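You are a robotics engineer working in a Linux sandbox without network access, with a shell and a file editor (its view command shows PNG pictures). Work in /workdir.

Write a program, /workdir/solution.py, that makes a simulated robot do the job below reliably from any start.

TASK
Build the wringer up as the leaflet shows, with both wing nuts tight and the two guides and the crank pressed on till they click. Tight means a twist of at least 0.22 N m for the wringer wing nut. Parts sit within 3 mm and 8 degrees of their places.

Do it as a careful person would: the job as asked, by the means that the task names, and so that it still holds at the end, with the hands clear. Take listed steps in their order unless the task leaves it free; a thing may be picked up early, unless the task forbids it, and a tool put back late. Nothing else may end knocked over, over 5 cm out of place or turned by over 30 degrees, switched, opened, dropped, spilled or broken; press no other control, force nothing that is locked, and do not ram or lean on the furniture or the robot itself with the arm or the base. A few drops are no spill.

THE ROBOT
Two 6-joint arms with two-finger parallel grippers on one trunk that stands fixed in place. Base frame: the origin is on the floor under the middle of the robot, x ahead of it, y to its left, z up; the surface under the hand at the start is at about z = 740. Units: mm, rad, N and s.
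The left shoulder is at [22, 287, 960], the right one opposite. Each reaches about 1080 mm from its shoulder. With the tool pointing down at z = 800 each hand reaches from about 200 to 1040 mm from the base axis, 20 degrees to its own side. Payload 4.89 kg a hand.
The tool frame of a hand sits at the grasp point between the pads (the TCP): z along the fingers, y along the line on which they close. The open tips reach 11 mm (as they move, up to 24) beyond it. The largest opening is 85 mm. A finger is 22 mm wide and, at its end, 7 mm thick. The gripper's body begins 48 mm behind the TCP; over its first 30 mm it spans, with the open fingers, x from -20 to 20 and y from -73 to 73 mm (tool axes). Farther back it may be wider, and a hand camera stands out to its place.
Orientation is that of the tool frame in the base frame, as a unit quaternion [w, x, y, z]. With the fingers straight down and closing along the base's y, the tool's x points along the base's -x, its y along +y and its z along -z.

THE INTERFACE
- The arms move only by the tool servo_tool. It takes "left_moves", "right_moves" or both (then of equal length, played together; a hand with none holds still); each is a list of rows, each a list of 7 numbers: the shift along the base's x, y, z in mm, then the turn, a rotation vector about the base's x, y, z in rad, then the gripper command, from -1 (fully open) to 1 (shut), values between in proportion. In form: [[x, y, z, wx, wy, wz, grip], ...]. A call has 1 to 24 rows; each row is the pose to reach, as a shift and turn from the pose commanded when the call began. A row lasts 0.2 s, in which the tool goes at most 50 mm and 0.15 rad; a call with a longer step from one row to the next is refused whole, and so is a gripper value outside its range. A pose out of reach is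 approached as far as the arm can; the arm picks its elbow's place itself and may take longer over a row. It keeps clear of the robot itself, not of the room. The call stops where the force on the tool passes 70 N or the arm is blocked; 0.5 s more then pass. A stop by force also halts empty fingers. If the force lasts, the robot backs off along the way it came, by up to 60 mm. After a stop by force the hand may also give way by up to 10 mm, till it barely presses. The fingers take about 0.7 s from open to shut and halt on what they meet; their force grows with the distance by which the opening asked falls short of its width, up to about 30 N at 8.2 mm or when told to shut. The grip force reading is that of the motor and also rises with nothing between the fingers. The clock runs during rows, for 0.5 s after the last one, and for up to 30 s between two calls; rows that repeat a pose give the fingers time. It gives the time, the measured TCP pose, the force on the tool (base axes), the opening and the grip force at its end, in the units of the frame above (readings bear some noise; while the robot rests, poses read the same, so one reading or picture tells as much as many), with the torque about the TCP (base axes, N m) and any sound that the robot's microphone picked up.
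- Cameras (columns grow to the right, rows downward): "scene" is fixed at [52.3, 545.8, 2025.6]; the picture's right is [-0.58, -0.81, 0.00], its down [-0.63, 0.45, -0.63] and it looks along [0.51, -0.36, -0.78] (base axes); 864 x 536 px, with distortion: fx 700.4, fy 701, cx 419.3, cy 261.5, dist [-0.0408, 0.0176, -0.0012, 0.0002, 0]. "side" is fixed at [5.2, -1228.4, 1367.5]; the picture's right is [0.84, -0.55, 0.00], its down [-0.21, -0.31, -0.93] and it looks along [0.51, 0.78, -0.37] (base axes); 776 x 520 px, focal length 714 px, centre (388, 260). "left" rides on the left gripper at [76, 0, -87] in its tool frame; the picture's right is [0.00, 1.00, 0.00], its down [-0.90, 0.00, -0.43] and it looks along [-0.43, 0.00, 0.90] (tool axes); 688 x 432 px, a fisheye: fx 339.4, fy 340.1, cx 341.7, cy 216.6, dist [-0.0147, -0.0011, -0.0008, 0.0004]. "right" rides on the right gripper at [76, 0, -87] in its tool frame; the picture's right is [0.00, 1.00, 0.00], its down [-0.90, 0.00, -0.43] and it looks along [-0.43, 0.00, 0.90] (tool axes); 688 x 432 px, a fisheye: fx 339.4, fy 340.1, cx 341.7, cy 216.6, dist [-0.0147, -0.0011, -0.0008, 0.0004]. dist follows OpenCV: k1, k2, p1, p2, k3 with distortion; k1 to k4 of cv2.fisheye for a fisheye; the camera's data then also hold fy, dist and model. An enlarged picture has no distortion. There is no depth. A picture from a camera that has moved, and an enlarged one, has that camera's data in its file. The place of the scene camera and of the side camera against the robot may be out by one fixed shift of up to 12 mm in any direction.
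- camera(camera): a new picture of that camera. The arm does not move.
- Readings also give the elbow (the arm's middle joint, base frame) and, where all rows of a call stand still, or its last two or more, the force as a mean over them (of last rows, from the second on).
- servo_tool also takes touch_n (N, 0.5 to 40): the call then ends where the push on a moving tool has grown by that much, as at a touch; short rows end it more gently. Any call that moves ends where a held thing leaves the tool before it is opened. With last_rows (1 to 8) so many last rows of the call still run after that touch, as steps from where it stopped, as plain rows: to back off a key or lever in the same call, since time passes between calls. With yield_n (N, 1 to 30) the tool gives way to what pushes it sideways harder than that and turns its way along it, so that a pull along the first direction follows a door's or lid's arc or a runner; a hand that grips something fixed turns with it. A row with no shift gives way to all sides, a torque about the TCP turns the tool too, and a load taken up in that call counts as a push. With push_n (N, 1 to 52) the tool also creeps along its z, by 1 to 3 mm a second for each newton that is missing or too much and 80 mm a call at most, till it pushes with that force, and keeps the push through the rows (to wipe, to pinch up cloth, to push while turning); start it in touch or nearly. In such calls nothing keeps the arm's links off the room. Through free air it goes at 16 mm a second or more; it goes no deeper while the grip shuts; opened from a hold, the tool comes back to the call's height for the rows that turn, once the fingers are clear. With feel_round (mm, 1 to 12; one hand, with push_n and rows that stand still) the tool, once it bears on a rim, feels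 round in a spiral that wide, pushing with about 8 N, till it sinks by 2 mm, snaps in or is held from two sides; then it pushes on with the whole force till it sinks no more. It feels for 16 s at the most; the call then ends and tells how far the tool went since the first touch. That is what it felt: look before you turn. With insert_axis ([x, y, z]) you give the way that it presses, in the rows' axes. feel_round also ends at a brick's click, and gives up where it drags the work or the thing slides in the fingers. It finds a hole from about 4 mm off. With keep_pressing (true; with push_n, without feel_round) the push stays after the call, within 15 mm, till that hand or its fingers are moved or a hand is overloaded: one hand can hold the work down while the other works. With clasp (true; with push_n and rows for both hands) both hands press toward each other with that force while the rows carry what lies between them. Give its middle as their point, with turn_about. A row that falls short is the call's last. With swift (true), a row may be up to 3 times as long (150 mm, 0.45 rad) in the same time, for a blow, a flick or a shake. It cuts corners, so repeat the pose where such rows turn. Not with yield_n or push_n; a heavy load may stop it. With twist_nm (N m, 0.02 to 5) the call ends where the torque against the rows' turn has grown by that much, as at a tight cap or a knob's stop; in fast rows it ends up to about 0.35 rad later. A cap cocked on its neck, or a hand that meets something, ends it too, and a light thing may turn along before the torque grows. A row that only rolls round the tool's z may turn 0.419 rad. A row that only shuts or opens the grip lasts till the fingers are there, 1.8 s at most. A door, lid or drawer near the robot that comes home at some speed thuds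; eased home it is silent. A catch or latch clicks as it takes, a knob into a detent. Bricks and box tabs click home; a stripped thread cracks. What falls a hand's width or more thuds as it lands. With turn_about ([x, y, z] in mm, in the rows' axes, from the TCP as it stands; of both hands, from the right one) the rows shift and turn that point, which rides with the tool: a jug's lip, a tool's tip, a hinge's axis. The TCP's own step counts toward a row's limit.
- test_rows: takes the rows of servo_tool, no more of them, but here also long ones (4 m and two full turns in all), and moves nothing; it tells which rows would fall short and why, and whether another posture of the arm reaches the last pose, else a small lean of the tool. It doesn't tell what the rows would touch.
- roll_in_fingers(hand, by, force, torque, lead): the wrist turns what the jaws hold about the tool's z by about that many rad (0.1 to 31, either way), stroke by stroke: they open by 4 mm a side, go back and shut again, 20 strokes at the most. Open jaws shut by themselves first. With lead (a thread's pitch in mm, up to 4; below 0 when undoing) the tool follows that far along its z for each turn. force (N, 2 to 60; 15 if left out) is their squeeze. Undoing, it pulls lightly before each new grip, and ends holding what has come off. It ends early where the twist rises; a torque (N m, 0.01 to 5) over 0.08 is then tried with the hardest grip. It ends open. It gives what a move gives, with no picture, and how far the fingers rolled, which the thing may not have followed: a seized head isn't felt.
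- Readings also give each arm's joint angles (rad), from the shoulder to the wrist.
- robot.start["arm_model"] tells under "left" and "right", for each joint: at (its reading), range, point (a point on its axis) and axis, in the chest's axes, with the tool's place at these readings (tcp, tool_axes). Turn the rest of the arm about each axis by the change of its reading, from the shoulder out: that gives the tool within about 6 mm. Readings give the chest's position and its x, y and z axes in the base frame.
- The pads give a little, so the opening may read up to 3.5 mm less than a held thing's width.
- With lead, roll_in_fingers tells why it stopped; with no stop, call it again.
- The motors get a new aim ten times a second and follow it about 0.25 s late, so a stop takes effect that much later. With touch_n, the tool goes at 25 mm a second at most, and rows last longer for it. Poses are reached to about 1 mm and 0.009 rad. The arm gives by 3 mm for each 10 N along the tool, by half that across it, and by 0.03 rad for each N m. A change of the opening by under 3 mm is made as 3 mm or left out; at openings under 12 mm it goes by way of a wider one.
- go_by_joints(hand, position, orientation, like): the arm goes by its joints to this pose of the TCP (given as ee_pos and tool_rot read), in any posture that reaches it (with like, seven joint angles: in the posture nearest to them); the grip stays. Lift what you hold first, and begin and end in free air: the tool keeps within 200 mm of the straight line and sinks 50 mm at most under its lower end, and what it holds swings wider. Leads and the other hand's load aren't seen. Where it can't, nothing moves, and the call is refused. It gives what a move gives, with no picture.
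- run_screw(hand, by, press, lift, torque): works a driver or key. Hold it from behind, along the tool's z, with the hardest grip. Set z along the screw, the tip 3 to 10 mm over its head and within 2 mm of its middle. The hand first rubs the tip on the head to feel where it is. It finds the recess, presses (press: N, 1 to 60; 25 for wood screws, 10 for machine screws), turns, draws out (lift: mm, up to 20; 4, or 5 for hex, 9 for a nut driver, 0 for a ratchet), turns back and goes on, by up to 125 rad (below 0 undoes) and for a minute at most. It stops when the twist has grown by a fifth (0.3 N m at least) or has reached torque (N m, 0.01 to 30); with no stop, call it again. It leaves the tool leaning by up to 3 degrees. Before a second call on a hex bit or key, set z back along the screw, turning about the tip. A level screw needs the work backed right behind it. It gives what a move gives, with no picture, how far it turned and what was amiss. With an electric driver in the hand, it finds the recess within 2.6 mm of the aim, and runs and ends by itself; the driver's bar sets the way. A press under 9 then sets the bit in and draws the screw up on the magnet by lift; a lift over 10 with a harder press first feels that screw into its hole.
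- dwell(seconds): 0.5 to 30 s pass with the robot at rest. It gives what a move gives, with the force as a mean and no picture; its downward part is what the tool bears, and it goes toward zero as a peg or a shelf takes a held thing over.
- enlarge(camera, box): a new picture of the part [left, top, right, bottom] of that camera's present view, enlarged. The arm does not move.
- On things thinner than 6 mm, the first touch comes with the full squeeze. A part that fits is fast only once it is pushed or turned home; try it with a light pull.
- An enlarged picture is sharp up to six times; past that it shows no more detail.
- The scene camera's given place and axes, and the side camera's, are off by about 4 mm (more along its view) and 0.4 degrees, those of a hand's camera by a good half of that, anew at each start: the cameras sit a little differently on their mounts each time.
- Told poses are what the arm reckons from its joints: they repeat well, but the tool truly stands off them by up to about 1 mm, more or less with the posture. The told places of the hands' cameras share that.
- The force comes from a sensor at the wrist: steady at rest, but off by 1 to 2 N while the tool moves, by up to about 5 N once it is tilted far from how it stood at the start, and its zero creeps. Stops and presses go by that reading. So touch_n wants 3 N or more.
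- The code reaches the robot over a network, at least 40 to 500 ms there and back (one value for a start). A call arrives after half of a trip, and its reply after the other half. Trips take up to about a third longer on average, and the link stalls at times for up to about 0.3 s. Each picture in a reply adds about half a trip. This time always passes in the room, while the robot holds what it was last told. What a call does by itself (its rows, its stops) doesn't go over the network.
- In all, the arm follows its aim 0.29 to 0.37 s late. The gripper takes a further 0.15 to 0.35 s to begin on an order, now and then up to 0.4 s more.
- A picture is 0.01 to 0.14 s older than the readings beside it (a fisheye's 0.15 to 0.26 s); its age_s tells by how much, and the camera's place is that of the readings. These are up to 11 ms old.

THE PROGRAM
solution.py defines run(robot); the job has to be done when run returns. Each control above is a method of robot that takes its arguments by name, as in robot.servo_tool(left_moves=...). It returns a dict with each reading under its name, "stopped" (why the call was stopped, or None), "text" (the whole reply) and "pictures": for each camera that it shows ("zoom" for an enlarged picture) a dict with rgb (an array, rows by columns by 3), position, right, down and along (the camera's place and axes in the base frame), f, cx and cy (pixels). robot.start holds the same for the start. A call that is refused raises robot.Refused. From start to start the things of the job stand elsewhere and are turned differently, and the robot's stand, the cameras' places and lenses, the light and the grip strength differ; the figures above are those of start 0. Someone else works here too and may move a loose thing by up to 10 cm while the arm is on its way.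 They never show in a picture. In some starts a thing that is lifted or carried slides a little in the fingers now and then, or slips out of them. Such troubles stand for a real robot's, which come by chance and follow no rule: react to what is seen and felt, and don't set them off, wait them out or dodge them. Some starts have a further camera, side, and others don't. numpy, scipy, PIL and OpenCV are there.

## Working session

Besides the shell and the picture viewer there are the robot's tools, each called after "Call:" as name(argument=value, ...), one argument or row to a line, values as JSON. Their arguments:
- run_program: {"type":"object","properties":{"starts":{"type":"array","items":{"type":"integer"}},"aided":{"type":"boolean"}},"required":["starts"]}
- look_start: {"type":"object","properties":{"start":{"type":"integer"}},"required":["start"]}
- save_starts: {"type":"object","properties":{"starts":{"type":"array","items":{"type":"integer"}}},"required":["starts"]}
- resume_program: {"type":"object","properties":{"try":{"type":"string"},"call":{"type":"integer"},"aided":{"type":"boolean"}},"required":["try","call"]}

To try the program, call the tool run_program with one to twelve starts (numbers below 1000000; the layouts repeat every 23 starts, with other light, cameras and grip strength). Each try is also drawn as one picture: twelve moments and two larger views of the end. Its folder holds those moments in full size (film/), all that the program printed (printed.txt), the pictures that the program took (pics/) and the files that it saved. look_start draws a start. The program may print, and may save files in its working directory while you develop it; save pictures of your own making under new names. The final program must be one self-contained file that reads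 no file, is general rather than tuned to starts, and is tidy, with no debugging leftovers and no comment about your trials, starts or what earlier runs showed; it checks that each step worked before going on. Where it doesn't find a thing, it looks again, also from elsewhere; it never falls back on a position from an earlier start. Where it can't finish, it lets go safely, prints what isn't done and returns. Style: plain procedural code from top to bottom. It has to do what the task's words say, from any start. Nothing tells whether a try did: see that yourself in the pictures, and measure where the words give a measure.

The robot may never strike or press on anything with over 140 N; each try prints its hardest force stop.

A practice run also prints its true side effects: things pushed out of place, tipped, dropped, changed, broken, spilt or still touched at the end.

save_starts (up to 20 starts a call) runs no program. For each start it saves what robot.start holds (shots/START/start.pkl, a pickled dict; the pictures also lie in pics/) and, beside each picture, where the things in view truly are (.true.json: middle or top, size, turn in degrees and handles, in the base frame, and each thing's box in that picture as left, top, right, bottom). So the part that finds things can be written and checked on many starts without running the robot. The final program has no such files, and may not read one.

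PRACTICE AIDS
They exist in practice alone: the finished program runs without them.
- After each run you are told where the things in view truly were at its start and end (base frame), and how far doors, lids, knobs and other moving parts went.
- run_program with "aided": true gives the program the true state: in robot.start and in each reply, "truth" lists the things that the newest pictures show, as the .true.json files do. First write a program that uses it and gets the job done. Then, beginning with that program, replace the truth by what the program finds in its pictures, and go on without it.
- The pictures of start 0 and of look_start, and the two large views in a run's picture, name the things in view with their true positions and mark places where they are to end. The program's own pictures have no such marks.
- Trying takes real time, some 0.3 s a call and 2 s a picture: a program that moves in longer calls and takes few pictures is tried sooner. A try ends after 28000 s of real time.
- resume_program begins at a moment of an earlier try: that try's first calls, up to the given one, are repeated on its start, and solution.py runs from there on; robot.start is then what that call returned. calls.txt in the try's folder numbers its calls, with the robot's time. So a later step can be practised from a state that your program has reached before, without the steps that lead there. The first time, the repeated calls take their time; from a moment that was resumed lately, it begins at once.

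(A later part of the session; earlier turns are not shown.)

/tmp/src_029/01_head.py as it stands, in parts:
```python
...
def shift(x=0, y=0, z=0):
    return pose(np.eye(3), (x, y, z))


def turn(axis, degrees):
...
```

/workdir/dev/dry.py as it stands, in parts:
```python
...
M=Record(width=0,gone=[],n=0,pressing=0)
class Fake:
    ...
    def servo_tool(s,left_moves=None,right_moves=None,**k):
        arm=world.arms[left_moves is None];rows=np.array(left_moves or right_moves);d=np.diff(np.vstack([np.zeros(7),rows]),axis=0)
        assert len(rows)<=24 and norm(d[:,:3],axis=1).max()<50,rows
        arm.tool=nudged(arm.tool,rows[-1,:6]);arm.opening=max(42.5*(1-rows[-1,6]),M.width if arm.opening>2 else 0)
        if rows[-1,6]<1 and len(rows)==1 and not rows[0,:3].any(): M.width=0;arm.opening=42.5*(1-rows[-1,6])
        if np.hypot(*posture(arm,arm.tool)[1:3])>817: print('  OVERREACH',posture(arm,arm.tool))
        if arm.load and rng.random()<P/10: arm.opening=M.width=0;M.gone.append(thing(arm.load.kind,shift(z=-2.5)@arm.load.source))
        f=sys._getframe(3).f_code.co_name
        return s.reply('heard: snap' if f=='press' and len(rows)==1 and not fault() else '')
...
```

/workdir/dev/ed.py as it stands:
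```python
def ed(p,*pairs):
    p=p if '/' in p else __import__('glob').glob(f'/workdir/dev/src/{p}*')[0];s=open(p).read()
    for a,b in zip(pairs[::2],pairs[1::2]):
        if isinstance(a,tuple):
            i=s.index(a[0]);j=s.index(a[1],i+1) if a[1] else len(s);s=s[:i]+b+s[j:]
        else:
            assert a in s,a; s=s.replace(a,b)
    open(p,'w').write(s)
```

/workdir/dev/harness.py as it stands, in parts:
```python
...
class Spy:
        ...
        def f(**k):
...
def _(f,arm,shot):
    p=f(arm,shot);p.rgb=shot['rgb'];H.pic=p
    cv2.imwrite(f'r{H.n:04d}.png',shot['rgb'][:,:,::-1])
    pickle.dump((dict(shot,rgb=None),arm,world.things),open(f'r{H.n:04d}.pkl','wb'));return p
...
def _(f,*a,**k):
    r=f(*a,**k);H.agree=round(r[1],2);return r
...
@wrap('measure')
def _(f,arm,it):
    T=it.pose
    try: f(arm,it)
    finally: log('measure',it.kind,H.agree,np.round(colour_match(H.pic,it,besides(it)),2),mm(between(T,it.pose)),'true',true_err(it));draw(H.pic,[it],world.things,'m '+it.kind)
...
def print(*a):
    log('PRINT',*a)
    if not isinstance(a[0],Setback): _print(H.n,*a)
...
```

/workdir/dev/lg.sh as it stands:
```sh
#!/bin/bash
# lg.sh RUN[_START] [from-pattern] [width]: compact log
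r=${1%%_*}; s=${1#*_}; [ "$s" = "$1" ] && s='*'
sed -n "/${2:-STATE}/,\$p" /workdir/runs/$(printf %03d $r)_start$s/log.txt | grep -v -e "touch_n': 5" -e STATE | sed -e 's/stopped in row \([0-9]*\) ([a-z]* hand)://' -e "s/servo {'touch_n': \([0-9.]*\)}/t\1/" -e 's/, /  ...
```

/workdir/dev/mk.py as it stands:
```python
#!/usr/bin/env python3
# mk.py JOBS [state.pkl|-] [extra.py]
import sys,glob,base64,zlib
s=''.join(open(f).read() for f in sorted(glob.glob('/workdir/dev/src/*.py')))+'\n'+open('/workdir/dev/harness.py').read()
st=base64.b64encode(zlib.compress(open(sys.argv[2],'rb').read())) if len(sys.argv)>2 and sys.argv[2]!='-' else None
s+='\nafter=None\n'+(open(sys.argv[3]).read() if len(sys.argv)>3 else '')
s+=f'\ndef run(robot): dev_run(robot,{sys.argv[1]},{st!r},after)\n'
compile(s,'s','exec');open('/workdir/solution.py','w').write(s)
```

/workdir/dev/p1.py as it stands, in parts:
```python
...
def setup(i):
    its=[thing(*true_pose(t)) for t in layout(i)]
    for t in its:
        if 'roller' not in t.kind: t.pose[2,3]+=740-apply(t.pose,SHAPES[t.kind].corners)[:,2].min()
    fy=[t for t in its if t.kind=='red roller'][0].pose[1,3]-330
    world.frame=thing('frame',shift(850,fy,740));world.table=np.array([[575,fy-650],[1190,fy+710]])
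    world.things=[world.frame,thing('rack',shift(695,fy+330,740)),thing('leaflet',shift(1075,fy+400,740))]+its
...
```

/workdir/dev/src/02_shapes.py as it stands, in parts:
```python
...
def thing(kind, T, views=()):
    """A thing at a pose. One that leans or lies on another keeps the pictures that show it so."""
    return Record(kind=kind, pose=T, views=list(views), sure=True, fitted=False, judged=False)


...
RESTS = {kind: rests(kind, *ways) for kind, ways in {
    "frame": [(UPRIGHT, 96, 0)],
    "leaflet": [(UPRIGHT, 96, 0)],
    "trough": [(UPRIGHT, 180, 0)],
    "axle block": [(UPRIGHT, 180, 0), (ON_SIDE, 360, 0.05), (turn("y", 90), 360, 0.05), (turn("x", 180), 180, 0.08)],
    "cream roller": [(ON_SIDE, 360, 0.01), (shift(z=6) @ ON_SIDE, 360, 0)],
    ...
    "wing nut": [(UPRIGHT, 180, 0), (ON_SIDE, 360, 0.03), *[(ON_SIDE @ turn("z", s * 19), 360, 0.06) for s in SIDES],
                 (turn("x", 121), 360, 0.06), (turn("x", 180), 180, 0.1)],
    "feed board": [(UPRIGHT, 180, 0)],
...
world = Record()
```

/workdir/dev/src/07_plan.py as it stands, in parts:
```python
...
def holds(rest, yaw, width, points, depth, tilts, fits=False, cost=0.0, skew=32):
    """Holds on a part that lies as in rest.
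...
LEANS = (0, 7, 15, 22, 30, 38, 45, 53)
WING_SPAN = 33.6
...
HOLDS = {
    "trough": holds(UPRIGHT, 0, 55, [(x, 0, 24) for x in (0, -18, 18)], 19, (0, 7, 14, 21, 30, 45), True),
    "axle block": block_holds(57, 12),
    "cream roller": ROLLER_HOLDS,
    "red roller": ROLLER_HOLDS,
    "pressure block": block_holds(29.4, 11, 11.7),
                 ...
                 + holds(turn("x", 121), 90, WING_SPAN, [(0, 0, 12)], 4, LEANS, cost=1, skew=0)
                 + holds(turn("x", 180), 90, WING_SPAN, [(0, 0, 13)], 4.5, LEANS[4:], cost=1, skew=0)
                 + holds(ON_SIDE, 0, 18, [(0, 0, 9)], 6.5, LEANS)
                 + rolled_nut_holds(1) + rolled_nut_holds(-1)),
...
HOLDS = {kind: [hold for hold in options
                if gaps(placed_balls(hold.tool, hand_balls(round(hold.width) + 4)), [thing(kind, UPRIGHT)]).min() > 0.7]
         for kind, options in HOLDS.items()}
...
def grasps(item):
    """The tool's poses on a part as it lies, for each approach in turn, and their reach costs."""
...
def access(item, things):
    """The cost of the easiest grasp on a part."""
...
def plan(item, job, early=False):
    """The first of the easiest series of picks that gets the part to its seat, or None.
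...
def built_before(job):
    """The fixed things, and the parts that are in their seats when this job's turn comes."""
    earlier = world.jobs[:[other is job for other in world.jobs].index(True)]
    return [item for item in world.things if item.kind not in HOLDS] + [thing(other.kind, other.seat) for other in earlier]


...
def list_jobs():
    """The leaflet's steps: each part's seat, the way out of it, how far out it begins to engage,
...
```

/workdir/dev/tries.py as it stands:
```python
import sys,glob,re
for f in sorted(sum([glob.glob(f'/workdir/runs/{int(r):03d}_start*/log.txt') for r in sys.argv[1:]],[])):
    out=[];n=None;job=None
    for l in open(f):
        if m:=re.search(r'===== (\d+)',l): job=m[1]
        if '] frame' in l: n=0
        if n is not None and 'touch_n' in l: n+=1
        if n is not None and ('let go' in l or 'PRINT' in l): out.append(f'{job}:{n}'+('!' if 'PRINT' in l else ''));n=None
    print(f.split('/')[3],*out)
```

```bash
cd /workdir/dev; cat > p10.py <<'E'
from p1 import *
def show(p): return f'{p.cost:.1f}'+''.join(('LR'[c[0]] if k%2==0 else '>')+f'{np.degrees(np.arccos(min(1,-T[2,2]))):.0f}'+(f'w{HOLDS["wing nut"][c[3]].width:.0f}' if k%2==0 else '') for k,(c,T) in enumerate(zip(p.chain,p.tools)))
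setup(6);world.tried=[];world.jobs=list_jobs()
job=world.jobs[10]
world.things=built_before(job)
for t in world.things: t.fitted=True
print(len(HOLDS['wing nut']))
for r in (1,2,3,4,5):
  o=[]
  for yaw in (0,70,150,230,300):
    t=thing('wing nut',shift(680,-450,740)@turn('z',yaw)@RESTS['wing nut'][r][0]);world.things.append(t)
    p=plan(t,job);o.append(p and show(p));world.things.pop()
  print(r,*o)
E
timeout 280 python3 p10.py & timeout 280 python3 dry.py 6 2>&1 | tail -30 | uniq -c; wait
```

```text
136
1 3.2R22w34>68R0w34>0 3.1R38w34>52R0w34>0 3.2R22w34>68R0w34>0 3.1R22w34>68R0w34>0 3.2R22w34>68R0w34>0
2 6.4R39w34>52R0w34>0 6.2R39w34>52R0w34>0 8.2R12w18>7R30w34>60R0w34>0 6.5R39w34>52R0w34>0 6.4R39w34>52R0w34>0
3 6.3R39w34>52R0w34>0 6.2R39w34>52R0w34>0 6.4R39w34>52R0w34>0 6.4R39w34>52R0w34>0 6.5R39w34>52R0w34>0
4 8.7R1w34>30R30w34>60R0w34>0 8.8R1w34>30R22w34>68R0w34>0 8.7R1w34>30R30w34>60R0w34>0 8.6R1w34>30R30w34>60R0w34>0 8.6R1w34>30R30w34>60R0w34>0
5 None None None None None
      1 the fingers did not get the wing nut
      1 pick wing nut 8.1 False
      1 pick wing nut 3.1 False
      1 the fingers did not get the wing nut
      1 pick wing nut 3.1 False
      1 the fingers did not get the wing nut
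      1 pick wing nut 3.4 False
      1 the fingers did not get the wing nut
      1 pick wing nut 3.4 False
      1 the fingers did not get the wing nut
      1 pick wing nut 3.6 False
      1 the fingers did not get the wing nut
      1 pick wing nut 3.6 False
      1 the fingers did not get the wing nut
      1 pick wing nut 4.2 False
      1 the fingers did not get the wing nut
      1 pick wing nut 4.2 False
      1 the fingers did not get the wing nut
      1 pick wing nut 7.1 False
      1 the fingers did not get the wing nut
      1 pick wing nut 7.4 False
      1 the fingers did not get the wing nut
      1 pick wing nut 7.6 False
      1 the fingers did not get the wing nut
      2 pick wing nut 8.1 False
      1 pick wing nut 3.3 False
      1 the fingers did not get the wing nut
      1 not done: wing nut, wing nut, feed board, guide, guide, crank
      1 427 calls
```

```bash
cd /workdir/dev; python3 - <<'E'
from ed import ed
ed('./dry.py',"if rows[-1,6]<1 and len(rows)==1 and not rows[0,:3].any():","if 42.5*(1-rows[-1,6])>M.width and len(rows)==1 and not rows[0,:3].any():")
E
cat > p11.py <<'E'
from p1 import *
setup(6);world.tried=[];world.jobs=list_jobs()
job=world.jobs[10]
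world.things=built_before(job)
t=thing('wing nut',shift(680,-450,740)@RESTS['wing nut'][5][0])
print(access(t,world.things))
tools,costs=grasps(t)
for a,s,h in list(zip(*np.unravel_index(costs.argsort(axis=None),costs.shape)))[:10]:
    print(costs[a,s,h],HOLDS['wing nut'][h].width,np.degrees(np.arccos(-tools[s,h][2,2])).round(),HOLDS['wing nut'][h].tool[:3,2])
E
python3 p11.py; timeout 280 python3 dry.py 6 2>&1 | tail -12 | uniq -c; grep -h "recognise \['wing nut'\]" ../runs/027*/log.txt | grep -E -e '-1\. *\]|-0\.9[0-9]\]' | head
```

```text
1.35999991694956
1.35999991694956 33.6 30.0 [-0.    0.5   0.87]
1.35999991694956 33.6 30.0 [ 0.   -0.5   0.87]
1.4071128938842283 33.6 30.0 [-0.    0.5   0.87]
1.4071128938842286 33.6 30.0 [ 0.   -0.5   0.87]
1.4157231755097133 33.6 30.0 [-0.    0.5   0.87]
1.4157231755097135 33.6 30.0 [ 0.   -0.5   0.87]
1.4271257939522326 33.6 30.0 [-0.    0.5   0.87]
1.4271257939522328 33.6 30.0 [ 0.   -0.5   0.87]
1.5516780348784358 33.6 38.0 [-0.    0.62  0.79]
1.5516780348784358 33.6 38.0 [ 0.   -0.62  0.79]
     10 the guide is not home yet
      1 not done: guide, guide, crank
      1 404 calls
```

```bash
cd /workdir/dev; python3 - <<'E'
from ed import ed
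try:
    ed('07','''                 + holds(turn("x", 180), 90, WING_SPAN, [(0, 0, 13)], 4.5, LEANS[4:], cost=1, skew=0)\n''','')
    ed('02','''(turn("x", 121), 360, 0.06), (turn("x", 180), 180, 0.1)],''','''(turn("x", 121), 360, 0.06)],''')
except AssertionError as e: print('already',e)
ed('./harness.py','def _(f,arm,it):\n    T=it.pose\n    try: f(arm,it)','def _(f,arm,it,*a):\n    T=it.pose\n    try: f(arm,it,*a)')
E
./mk.py 'range(16)'; df -h /workdir | tail -1
```

```text
/dev/vda        252G  9.8G   72G  12% /
```

Call:
run_program(
  starts=[92,94,95,96,97,103,104,107,108],
  aided=true,
)

```text
start 92: the program ran to its end; ended at 1918 s after 784 calls; force stops 0; side effects: none; picture: runs/030_start92/film.png
truly, at the start (base frame, mm): drip trough middle [661.0, -141.0, 752.0], turned -128.0 degrees; forked axle block middle [623.0, -443.0, 768.0], turned -36.0 degrees; forked axle block middle [736.0, -375.0, 768.0], turned -90.0 degrees; cream driven roller middle [658.0, 216.0, 766.0], turned 180.0 degrees; red top roller middle [732.0, 230.0, 766.0], turned 0.0 degrees; pale pressure block middle [650.0, -588.0, 760.0], turned 0.0 degrees; pale pressure block middle [640.0, -296.0, 760.0], turned 146.0 degrees; steel coil spring middle [838.0, -505.0, 756.0], turned -66.0 degrees; steel coil spring middle [736.0, -609.0, 756.0], turned 119.0 degrees; green top yoke middle [855.0, 189.0, 746.0], turned -100.0 degrees; beech feed board middle [973.0, 87.0, 746.0], turned -90.0 degrees; wringer wing nut middle [721.0, -486.0, 748.0], turned -129.0 degrees; wringer wing nut middle [704.0, -268.0, 748.0], turned 29.0 degrees; black cloth guide middle [1088.0, -178.0, 751.0], turned 150.0 degrees; black cloth guide middle [871.0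, -576.0, 751.0], turned 166.0 degrees; wringer crank middle [836.0, -311.0, 753.0], turned 17.0 degrees
truly, at the end (base frame, mm): drip trough middle [850.0, -100.0, 764.0], turned -90.0 degrees; forked axle block middle [850.0, -218.0, 849.0], turned -90.0 degrees; forked axle block middle [850.0, 20.0, 849.0], turned -90.0 degrees; cream driven roller middle [849.0, -112.0, 835.0], turned 180.0 degrees; red top roller middle [849.0, -98.0, 875.0], turned 0.0 degrees; pale pressure block middle [850.0, -219.0, 901.0], turned 90.0 degrees; pale pressure block middle [850.0, 20.0, 901.0], turned 90.0 degrees; steel coil spring middle [851.0, 20.0, 926.0], turned -49.0 degrees; steel coil spring middle [851.0, -219.0, 926.0], turned 149.0 degrees; green top yoke middle [850.0, -100.0, 950.0], turned -90.0 degrees; beech feed board middle [794.0, -100.0, 844.0], turned -90.0 degrees; wringer wing nut middle [873.0, -219.0, 965.0], turned -124.0 degrees; wringer wing nut middle [827.0, 19.0, 965.0], turned -146.0 degrees; black cloth guide middle [794.0, -185.0, 867.0], turned 84.0 degrees; black cloth guide middle [794.0, -15.0, 867.0], turned -28.0 degrees; wringer crank middle [849.0, -284.0, 802.0], turned 179.0 degrees
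767 the crank was felt to go in and is seen nowhere else
784 real 1665 cpu 113

start 94: the program ran to its end; ended at 2046 s after 786 calls; force stops 0; side effects: none; picture: runs/030_start94/film.png
truly, at the start (base frame, mm): drip trough middle [684.0, 78.0, 752.0], turned 38.0 degrees; forked axle block middle [719.0, -336.0, 768.0], turned -113.0 degrees; forked axle block middle [735.0, -487.0, 768.0], turned 105.0 degrees; cream driven roller middle [658.0, 316.0, 766.0], turned 180.0 degrees; red top roller middle [732.0, 330.0, 766.0], turned 0.0 degrees; pale pressure block middle [964.0, -488.0, 760.0], turned -32.0 degrees; pale pressure block middle [751.0, -113.0, 760.0], turned 13.0 degrees; steel coil spring middle [689.0, -255.0, 756.0], turned -175.0 degrees; steel coil spring middle [780.0, -239.0, 756.0], turned -78.0 degrees; green top yoke middle [884.0, 406.0, 746.0], turned 110.0 degrees; beech feed board middle [1030.0, 88.0, 746.0], turned -161.0 degrees; wringer wing nut middle [938.0, -344.0, 748.0], turned -109.0 degrees; wringer wing nut middle [621.0, -186.0, 748.0], turned 158.0 degrees; black cloth guide middle [1019.0, -159.0, 751.0], turned -110.0 degrees; black cloth guide middle [896.0, -330.0, 751.0], turned -94.0 degrees; wringer crank middle [875.0, -203.0, 753.0], turned 16.0 degrees
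truly, at the end (base frame, mm): drip trough middle [850.0, -1.0, 764.0], turned 90.0 degrees; forked axle block middle [850.0, 120.0, 849.0], turned -90.0 degrees; forked axle block middle [851.0, -118.0, 849.0], turned 90.0 degrees; cream driven roller middle [851.0, -12.0, 835.0], turned 180.0 degrees; red top roller middle [851.0, 1.0, 875.0], turned -180.0 degrees; pale pressure block middle [850.0, -119.0, 901.0], turned 90.0 degrees; pale pressure block middle [850.0, 119.0, 901.0], turned 90.0 degrees; steel coil spring middle [848.0, -118.0, 926.0], turned -175.0 degrees; steel coil spring middle [848.0, 120.0, 926.0], turned -37.0 degrees; green top yoke middle [850.0, 0.0, 950.0], turned 90.0 degrees; beech feed board middle [793.0, 0.0, 844.0], turned 90.0 degrees; wringer wing nut middle [873.0, -119.0, 965.0], turned -127.0 degrees; wringer wing nut middle [827.0, 119.0, 965.0], turned -165.0 degrees; black cloth guide middle [794.0, -85.0, 867.0], turned -150.0 degrees; black cloth guide middle [794.0, 85.0, 867.0], turned 172.0 degrees; wringer crank middle [851.0, -184.0, 802.0], turned 3.0 degrees
786 real 1787 cpu 110

start 95: the program ran to its end; ended at 1732 s after 685 calls; force stops 0; side effects: none; picture: runs/030_start95/film.png
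truly, at the start (base frame, mm): drip trough middle [690.0, -140.0, 752.0], turned -69.0 degrees; forked axle block middle [825.0, -326.0, 768.0], turned 150.0 degrees; forked axle block middle [906.0, -673.0, 768.0], turned 38.0 degrees; cream driven roller middle [658.0, 166.0, 766.0], turned 180.0 degrees; red top roller middle [732.0, 180.0, 766.0], turned 0.0 degrees; pale pressure block middle [983.0, -239.0, 760.0], turned -117.0 degrees; pale pressure block middle [681.0, -664.0, 760.0], turned 101.0 degrees; steel coil spring middle [638.0, -390.0, 756.0], turned -144.0 degrees; steel coil spring middle [794.0, -470.0, 756.0], turned -71.0 degrees; green top yoke middle [812.0, 185.0, 746.0], turned -87.0 degrees; beech feed board middle [933.0, 216.0, 746.0], turned -105.0 degrees; wringer wing nut middle [957.0, -129.0, 748.0], turned -111.0 degrees; wringer wing nut middle [689.0, -499.0, 748.0], turned 105.0 degrees; black cloth guide middle [843.0, -583.0, 751.0], turned 95.0 degrees; black cloth guide middle [632.0, -599.0, 751.0], turned 41.0 degrees; wringer crank middle [984.0, -455.0, 753.0], turned 1.0 degrees
truly, at the end (base frame, mm): drip trough middle [849.0, -151.0, 764.0], turned 90.0 degrees; forked axle block middle [850.0, -268.0, 850.0], turned 90.0 degrees; forked axle block middle [850.0, -30.0, 849.0], turned 90.0 degrees; cream driven roller middle [850.0, -162.0, 835.0], turned -180.0 degrees; red top roller middle [850.0, -148.0, 875.0], turned -1.0 degrees; pale pressure block middle [850.0, -269.0, 901.0], turned -90.0 degrees; pale pressure block middle [850.0, -30.0, 901.0], turned 90.0 degrees; steel coil spring middle [849.0, -30.0, 926.0], turned -131.0 degrees; steel coil spring middle [848.0, -269.0, 927.0], turned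 -59.0 degrees; green top yoke middle [851.0, -149.0, 950.0], turned -90.0 degrees; beech feed board middle [794.0, -150.0, 844.0], turned 90.0 degrees; wringer wing nut middle [873.0, -269.0, 965.0], turned -4.0 degrees; wringer wing nut middle [827.0, -31.0, 965.0], turned 123.0 degrees; black cloth guide middle [794.0, -235.0, 867.0], turned 46.0 degrees; black cloth guide middle [794.0, -65.0, 867.0], turned -45.0 degrees; wringer crank middle [851.0, -334.0, 802.0], turned -1.0 degrees
685 real 1528 cpu 83

start 96: the program ran to its end; ended at 1074 s after 421 calls; force stops 0; side effects: none; picture: runs/030_start96/film.png
truly, at the start (base frame, mm): drip trough middle [676.0, 49.0, 752.0], turned -92.0 degrees; forked axle block middle [739.0, -197.0, 768.0], turned -146.0 degrees; forked axle block middle [771.0, -355.0, 768.0], turned 157.0 degrees; cream driven roller middle [658.0, 366.0, 766.0], turned 180.0 degrees; red top roller middle [732.0, 380.0, 766.0], turned 0.0 degrees; pale pressure block middle [748.0, 14.0, 760.0], turned 174.0 degrees; pale pressure block middle [648.0, -85.0, 760.0], turned -88.0 degrees; steel coil spring middle [740.0, -261.0, 756.0], turned 49.0 degrees; steel coil spring middle [864.0, -349.0, 756.0], turned -95.0 degrees; green top yoke middle [834.0, 342.0, 746.0], turned -91.0 degrees; beech feed board middle [944.0, 320.0, 746.0], turned 75.0 degrees; wringer wing nut middle [822.0, -117.0, 748.0], turned 118.0 degrees; wringer wing nut middle [914.0, -154.0, 748.0], turned -63.0 degrees; black cloth guide middle [903.0, -422.0, 751.0], turned 120.0 degrees; black cloth guide middle [980.0, -341.0, 751.0], turned 148.0 degrees; wringer crank middle [1018.0, -130.0, 753.0], turned 12.0 degrees
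truly, at the end (base frame, mm): drip trough middle [849.0, 49.0, 764.0], turned 90.0 degrees; forked axle block middle [850.0, 169.0, 849.0], turned -90.0 degrees; forked axle block middle [850.0, -70.0, 849.0], turned 90.0 degrees; cream driven roller middle [851.0, 37.0, 835.0], turned -180.0 degrees; red top roller middle [851.0, 51.0, 875.0], turned -180.0 degrees; pale pressure block middle [849.0, -69.0, 901.0], turned 90.0 degrees; pale pressure block middle [850.0, 169.0, 901.0], turned -90.0 degrees; steel coil spring middle [850.0, 169.0, 926.0], turned 89.0 degrees; steel coil spring middle [848.0, -69.0, 926.0], turned -96.0 degrees; green top yoke middle [849.0, 49.0, 950.0], turned 90.0 degrees; beech feed board middle [944.0, 320.0, 746.0], turned 75.0 degrees; wringer wing nut middle [1225.0, -218.0, 747.0], turned -173.0 degrees; wringer wing nut middle [827.0, 169.0, 965.0], turned 68.0 degrees; black cloth guide middle [903.0, -422.0, 751.0], turned 120.0 degrees; black cloth guide middle [980.0, -341.0, 751.0], turned 148.0 degrees; wringer crank middle [645.0, -210.0, 753.0], turned 120.0 degrees
419 no wing nut can be got at
419 FAILED 11 wing nut
421 real 998 cpu 57

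start 97: the program ran to its end; ended at 1928 s after 694 calls; force stops 0; side effects: none; picture: runs/030_start97/film.png
truly, at the start (base frame, mm): drip trough middle [676.0, -273.0, 752.0], turned 81.0 degrees; forked axle block middle [630.0, -53.0, 768.0], turned 59.0 degrees; forked axle block middle [792.0, -475.0, 768.0], turned 72.0 degrees; cream driven roller middle [658.0, 216.0, 766.0], turned 180.0 degrees; red top roller middle [732.0, 230.0, 766.0], turned 0.0 degrees; pale pressure block middle [1068.0, -356.0, 760.0], turned 33.0 degrees; pale pressure block middle [812.0, -592.0, 760.0], turned -160.0 degrees; steel coil spring middle [664.0, -591.0, 756.0], turned -145.0 degrees; steel coil spring middle [622.0, -477.0, 756.0], turned -171.0 degrees; green top yoke middle [826.0, 240.0, 746.0], turned -90.0 degrees; beech feed board middle [934.0, 317.0, 746.0], turned -111.0 degrees; wringer wing nut middle [782.0, -330.0, 748.0], turned 175.0 degrees; wringer wing nut middle [867.0, -510.0, 748.0], turned -47.0 degrees; black cloth guide middle [810.0, -266.0, 751.0], turned -144.0 degrees; black cloth guide middle [977.0, -190.0, 751.0], turned -20.0 degrees; wringer crank middle [892.0, -381.0, 753.0], turned -23.0 degrees
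truly, at the end (base frame, mm): drip trough middle [851.0, -99.0, 764.0], turned 90.0 degrees; forked axle block middle [850.0, 20.0, 849.0], turned 90.0 degrees; forked axle block middle [850.0, -218.0, 849.0], turned 90.0 degrees; cream driven roller middle [851.0, -112.0, 835.0], turned 180.0 degrees; red top roller middle [851.0, -99.0, 875.0], turned 0.0 degrees; pale pressure block middle [850.0, -219.0, 901.0], turned -90.0 degrees; pale pressure block middle [850.0, 19.0, 901.0], turned -90.0 degrees; steel coil spring middle [848.0, -219.0, 926.0], turned -113.0 degrees; steel coil spring middle [848.0, 20.0, 926.0], turned -159.0 degrees; green top yoke middle [850.0, -101.0, 950.0], turned -90.0 degrees; beech feed board middle [794.0, -101.0, 844.0], turned 90.0 degrees; wringer wing nut middle [873.0, -219.0, 965.0], turned 54.0 degrees; wringer wing nut middle [827.0, 19.0, 965.0], turned 165.0 degrees; black cloth guide middle [794.0, -15.0, 867.0], turned -121.0 degrees; black cloth guide middle [794.0, -185.0, 867.0], turned 59.0 degrees; wringer crank middle [851.0, -284.0, 802.0], turned 3.0 degrees
694 real 1684 cpu 92

start 103: the program ran to its end; ended at 2166 s after 874 calls; force stops 0; side effects: wringer guide0 on the floor; picture: runs/030_start103/film.png
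truly, at the start (base frame, mm): drip trough middle [690.0, 71.0, 752.0], turned -88.0 degrees; forked axle block middle [740.0, -441.0, 768.0], turned -25.0 degrees; forked axle block middle [678.0, -68.0, 768.0], turned -165.0 degrees; cream driven roller middle [658.0, 366.0, 766.0], turned 180.0 degrees; red top roller middle [732.0, 380.0, 766.0], turned 0.0 degrees; pale pressure block middle [991.0, -35.0, 760.0], turned -130.0 degrees; pale pressure block middle [953.0, -285.0, 760.0], turned -111.0 degrees; steel coil spring middle [727.0, -331.0, 756.0], turned 178.0 degrees; steel coil spring middle [861.0, -303.0, 756.0], turned -81.0 degrees; green top yoke middle [916.0, 389.0, 746.0], turned -176.0 degrees; beech feed board middle [999.0, 176.0, 746.0], turned -85.0 degrees; wringer wing nut middle [870.0, -109.0, 748.0], turned 165.0 degrees; wringer wing nut middle [701.0, -149.0, 748.0], turned 147.0 degrees; black cloth guide middle [637.0, -157.0, 751.0], turned 172.0 degrees; black cloth guide middle [1059.0, -55.0, 751.0], turned -144.0 degrees; wringer crank middle [851.0, -209.0, 753.0], turned 10.0 degrees
truly, at the end (base frame, mm): drip trough middle [849.0, 50.0, 764.0], turned 90.0 degrees; forked axle block middle [850.0, 169.0, 849.0], turned 90.0 degrees; forked axle block middle [850.0, -69.0, 849.0], turned 90.0 degrees; cream driven roller middle [850.0, 37.0, 835.0], turned -180.0 degrees; red top roller middle [850.0, 50.0, 875.0], turned -180.0 degrees; pale pressure block middle [849.0, -70.0, 901.0], turned 90.0 degrees; pale pressure block middle [850.0, 169.0, 901.0], turned -90.0 degrees; steel coil spring middle [848.0, 169.0, 926.0], turned -126.0 degrees; steel coil spring middle [849.0, -69.0, 926.0], turned -68.0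 degrees; green top yoke middle [850.0, 49.0, 950.0], turned 90.0 degrees; beech feed board middle [999.0, 176.0, 746.0], turned -85.0 degrees; wringer wing nut middle [668.0, 133.0, 747.0], turned -40.0 degrees; wringer wing nut middle [690.0, 17.0, 747.0], turned 24.0 degrees; black cloth guide middle [622.0, -435.0, 11.0], turned -8.0 degrees; black cloth guide middle [1059.0, -55.0, 751.0], turned -144.0 degrees; wringer crank middle [851.0, -209.0, 753.0], turned 10.0 degrees
872 FAILED 10 wing nut
874 real 1697 cpu 133

start 104: the program ran to its end; ended at 1734 s after 727 calls; force stops 0; side effects: none; picture: runs/030_start104/film.png
truly, at the start (base frame, mm): drip trough middle [653.0, -145.0, 752.0], turned -90.0 degrees; forked axle block middle [788.0, -560.0, 768.0], turned -10.0 degrees; forked axle block middle [711.0, -582.0, 768.0], turned 113.0 degrees; cream driven roller middle [658.0, 216.0, 766.0], turned 180.0 degrees; red top roller middle [732.0, 230.0, 766.0], turned 0.0 degrees; pale pressure block middle [743.0, -77.0, 760.0], turned -5.0 degrees; pale pressure block middle [638.0, -417.0, 760.0], turned 9.0 degrees; steel coil spring middle [594.0, -158.0, 756.0], turned 64.0 degrees; steel coil spring middle [857.0, -291.0, 756.0], turned -51.0 degrees; green top yoke middle [908.0, 224.0, 746.0], turned -95.0 degrees; beech feed board middle [1009.0, 89.0, 746.0], turned -97.0 degrees; wringer wing nut middle [721.0, -284.0, 748.0], turned 146.0 degrees; wringer wing nut middle [756.0, -206.0, 748.0], turned -28.0 degrees; black cloth guide middle [943.0, -282.0, 751.0], turned -63.0 degrees; black cloth guide middle [712.0, -439.0, 751.0], turned -135.0 degrees; wringer crank middle [934.0, -381.0, 753.0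], turned 28.0 degrees
truly, at the end (base frame, mm): drip trough middle [850.0, -100.0, 764.0], turned -90.0 degrees; forked axle block middle [851.0, -218.0, 849.0], turned 90.0 degrees; forked axle block middle [850.0, 20.0, 849.0], turned 90.0 degrees; cream driven roller middle [850.0, -112.0, 835.0], turned 180.0 degrees; red top roller middle [851.0, -98.0, 875.0], turned 0.0 degrees; pale pressure block middle [850.0, -219.0, 901.0], turned -90.0 degrees; pale pressure block middle [851.0, 20.0, 901.0], turned 90.0 degrees; steel coil spring middle [850.0, 19.0, 926.0], turned 97.0 degrees; steel coil spring middle [848.0, -219.0, 926.0], turned -125.0 degrees; green top yoke middle [850.0, -101.0, 950.0], turned -90.0 degrees; beech feed board middle [794.0, -100.0, 844.0], turned -90.0 degrees; wringer wing nut middle [827.0, 19.0, 965.0], turned -144.0 degrees; wringer wing nut middle [873.0, -219.0, 965.0], turned 56.0 degrees; black cloth guide middle [794.0, -185.0, 867.0], turned -35.0 degrees; black cloth guide middle [794.0, -15.0, 867.0], turned 105.0 degrees; wringer crank middle [851.0, -284.0, 802.0], turned 1.0 degrees
727 real 1575 cpu 99

start 107: the program ran to its end; ended at 1796 s after 759 calls; force stops 0; side effects: none; picture: runs/030_start107/film.png
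truly, at the start (base frame, mm): drip trough middle [675.0, -103.0, 752.0], turned 57.0 degrees; forked axle block middle [1025.0, -282.0, 768.0], turned 110.0 degrees; forked axle block middle [828.0, -660.0, 768.0], turned 131.0 degrees; cream driven roller middle [658.0, 166.0, 766.0], turned 180.0 degrees; red top roller middle [732.0, 180.0, 766.0], turned 0.0 degrees; pale pressure block middle [722.0, -626.0, 760.0], turned 177.0 degrees; pale pressure block middle [830.0, -346.0, 760.0], turned -179.0 degrees; steel coil spring middle [633.0, -456.0, 756.0], turned -81.0 degrees; steel coil spring middle [1005.0, -518.0, 756.0], turned 139.0 degrees; green top yoke middle [845.0, 144.0, 746.0], turned -90.0 degrees; beech feed board middle [976.0, 7.0, 746.0], turned 101.0 degrees; wringer wing nut middle [762.0, -304.0, 748.0], turned 24.0 degrees; wringer wing nut middle [927.0, -269.0, 748.0], turned -48.0 degrees; black cloth guide middle [776.0, -365.0, 751.0], turned -78.0 degrees; black cloth guide middle [919.0, -381.0, 751.0], turned 75.0 degrees; wringer crank middle [845.0, -489.0, 753.0], turned -11.0 degrees
truly, at the end (base frame, mm): drip trough middle [850.0, -151.0, 764.0], turned 90.0 degrees; forked axle block middle [850.0, -268.0, 849.0], turned 90.0 degrees; forked axle block middle [851.0, -30.0, 849.0], turned 90.0 degrees; cream driven roller middle [851.0, -162.0, 835.0], turned 180.0 degrees; red top roller middle [851.0, -148.0, 875.0], turned 0.0 degrees; pale pressure block middle [850.0, -31.0, 901.0], turned -90.0 degrees; pale pressure block middle [850.0, -269.0, 901.0], turned 90.0 degrees; steel coil spring middle [848.0, -31.0, 926.0], turned -67.0 degrees; steel coil spring middle [849.0, -269.0, 926.0], turned 159.0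 degrees; green top yoke middle [850.0, -151.0, 950.0], turned -90.0 degrees; beech feed board middle [795.0, -151.0, 844.0], turned 90.0 degrees; wringer wing nut middle [827.0, -31.0, 965.0], turned -82.0 degrees; wringer wing nut middle [873.0, -269.0, 965.0], turned 56.0 degrees; black cloth guide middle [794.0, -65.0, 867.0], turned -45.0 degrees; black cloth guide middle [794.0, -235.0, 867.0], turned -99.0 degrees; wringer crank middle [850.0, -334.0, 802.0], turned 180.0 degrees
759 real 1682 cpu 125

start 108: the program ran to its end; ended at 2217 s after 790 calls; force stops 0; side effects: none; picture: runs/030_start108/film.png
truly, at the start (base frame, mm): drip trough middle [687.0, -96.0, 752.0], turned 122.0 degrees; forked axle block middle [862.0, -529.0, 768.0], turned -1.0 degrees; forked axle block middle [778.0, -358.0, 768.0], turned -159.0 degrees; cream driven roller middle [658.0, 166.0, 766.0], turned 180.0 degrees; red top roller middle [732.0, 180.0, 766.0], turned 0.0 degrees; pale pressure block middle [710.0, -426.0, 760.0], turned 95.0 degrees; pale pressure block middle [732.0, -562.0, 760.0], turned 121.0 degrees; steel coil spring middle [822.0, -635.0, 756.0], turned 155.0 degrees; steel coil spring middle [1053.0, -274.0, 756.0], turned -93.0 degrees; green top yoke middle [842.0, 170.0, 746.0], turned -104.0 degrees; beech feed board middle [973.0, -108.0, 746.0], turned 77.0 degrees; wringer wing nut middle [661.0, -230.0, 748.0], turned -75.0 degrees; wringer wing nut middle [926.0, -257.0, 748.0], turned 105.0 degrees; black cloth guide middle [944.0, -549.0, 751.0], turned -67.0 degrees; black cloth guide middle [983.0, -366.0, 751.0], turned -29.0 degrees; wringer crank middle [879.0, -424.0, 753.0], turned 1.0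 degrees
truly, at the end (base frame, mm): drip trough middle [849.0, -150.0, 764.0], turned -90.0 degrees; forked axle block middle [850.0, -268.0, 849.0], turned 90.0 degrees; forked axle block middle [851.0, -30.0, 849.0], turned -90.0 degrees; cream driven roller middle [850.0, -162.0, 835.0], turned 180.0 degrees; red top roller middle [851.0, -149.0, 875.0], turned 0.0 degrees; pale pressure block middle [850.0, -31.0, 901.0], turned 90.0 degrees; pale pressure block middle [851.0, -269.0, 901.0], turned 90.0 degrees; steel coil spring middle [849.0, -30.0, 926.0], turned 176.0 degrees; steel coil spring middle [851.0, -268.0, 926.0], turned -134.0 degrees; green top yoke middle [850.0, -149.0, 950.0], turned -90.0 degrees; beech feed board middle [793.0, -150.0, 844.0], turned 90.0 degrees; wringer wing nut middle [827.0, -31.0, 965.0], turned -74.0 degrees; wringer wing nut middle [873.0, -269.0, 965.0], turned 58.0 degrees; black cloth guide middle [794.0, -65.0, 867.0], turned 114.0 degrees; black cloth guide middle [794.0, -235.0, 867.0], turned -100.0 degrees; wringer crank middle [850.0, -334.0, 802.0], turned 180.0 degrees
790 real 1927 cpu 122
```

```bash
cd /workdir; python3 dev/tries.py 30; for s in 92 94 95 96 97 103 104 107 108; do echo == $s; grep PRINT runs/030_start$s/log.txt | cut -d' ' -f4- | sort | uniq -c | grep -v real; done; dev/lg.sh 30_96 '===== 11' 190 | head -70
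```

```text
030_start103 0:2 1:2 2:2 3:1 4:1 5:1 6:2 7:1 8:1 9:4
030_start104 0:1 1:2 2:1 3:1 4:1 5:1 6:1 7:1 8:1 9:1 10:1 11:1 12:1 13:1 14:1 15:1
030_start107 0:2 1:1 2:1 3:1 4:1 5:1 6:1 7:1 8:1 9:1 10:1 11:1 12:1 13:1 14:1 15:1
030_start108 0:2 1:1 2:1 3:1 4:1 5:1 6:1 7:1 8:1 9:3 10:2 11:1 12:1 13:1 14:1 15:7! 15:11! 15:2
030_start92 0:2 1:1 2:2 3:1 4:1 5:2 6:1 7:1 8:1 9:1 10:1 11:1 12:1 13:1 14:1 15:1
030_start94 0:1 1:1 2:1 3:13 4:1 5:1 6:1 7:1 8:1 9:1 10:1 11:1 12:1 13:1 14:1 15:1
030_start95 0:2 1:2 2:1 3:2 4:1 5:1 6:1 7:1 8:1 9:1 10:1 11:1 12:1 13:1 14:1 15:1
030_start96 0:2 1:1 2:1 3:1 4:1 5:1 6:1 7:1 8:1 9:1 10:1
030_start97 0:1 1:1 2:1 3:1 4:1 5:1 6:1 7:1 8:1 9:1 10:1 11:1 12:1 13:1 14:1 15:1
== 92
      1 the axle block is not where it was
      1 the axle block lies otherwise than planned for
      1 the crank did not stay in its place
      1 the crank was felt to go in and is seen nowhere else
== 94
      1 the guide slipped out of the fingers
      1 the pressure block slipped out of the fingers
== 95
      1 the fingers did not get the wing nut
      5 the wing nut lies otherwise than planned for
== 96
      1 FAILED 11 wing nut
      1 no wing nut can be got at
      1 the wing nut slipped out of the fingers
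== 97
      1 the feed board lies otherwise than planned for
      1 the fingers met something on the way to the feed board
== 103
      1 FAILED 10 wing nut
      2 the axle block slipped out of the fingers
      8 the fingers did not get the wing nut
      1 the guide is not where it was
      1 the wing nut is not where it was
     19 the wing nut lies otherwise than planned for
== 104
      1 the feed board slipped out of the fingers
      1 the fingers did not get the wing nut
      1 the wing nut is not where it was
== 107
      2 the fingers did not get the wing nut
      1 the spring is not where it was
      1 the wing nut is not where it was
      3 the wing nut lies otherwise than planned for
== 108
      2 the crank does not lie in the fingers as it should
419 ===== 11 wing nut
419 PRINT no wing nut can be got at
419 PRINT FAILED 11 wing nut
421 PRINT real 998 cpu 57
```

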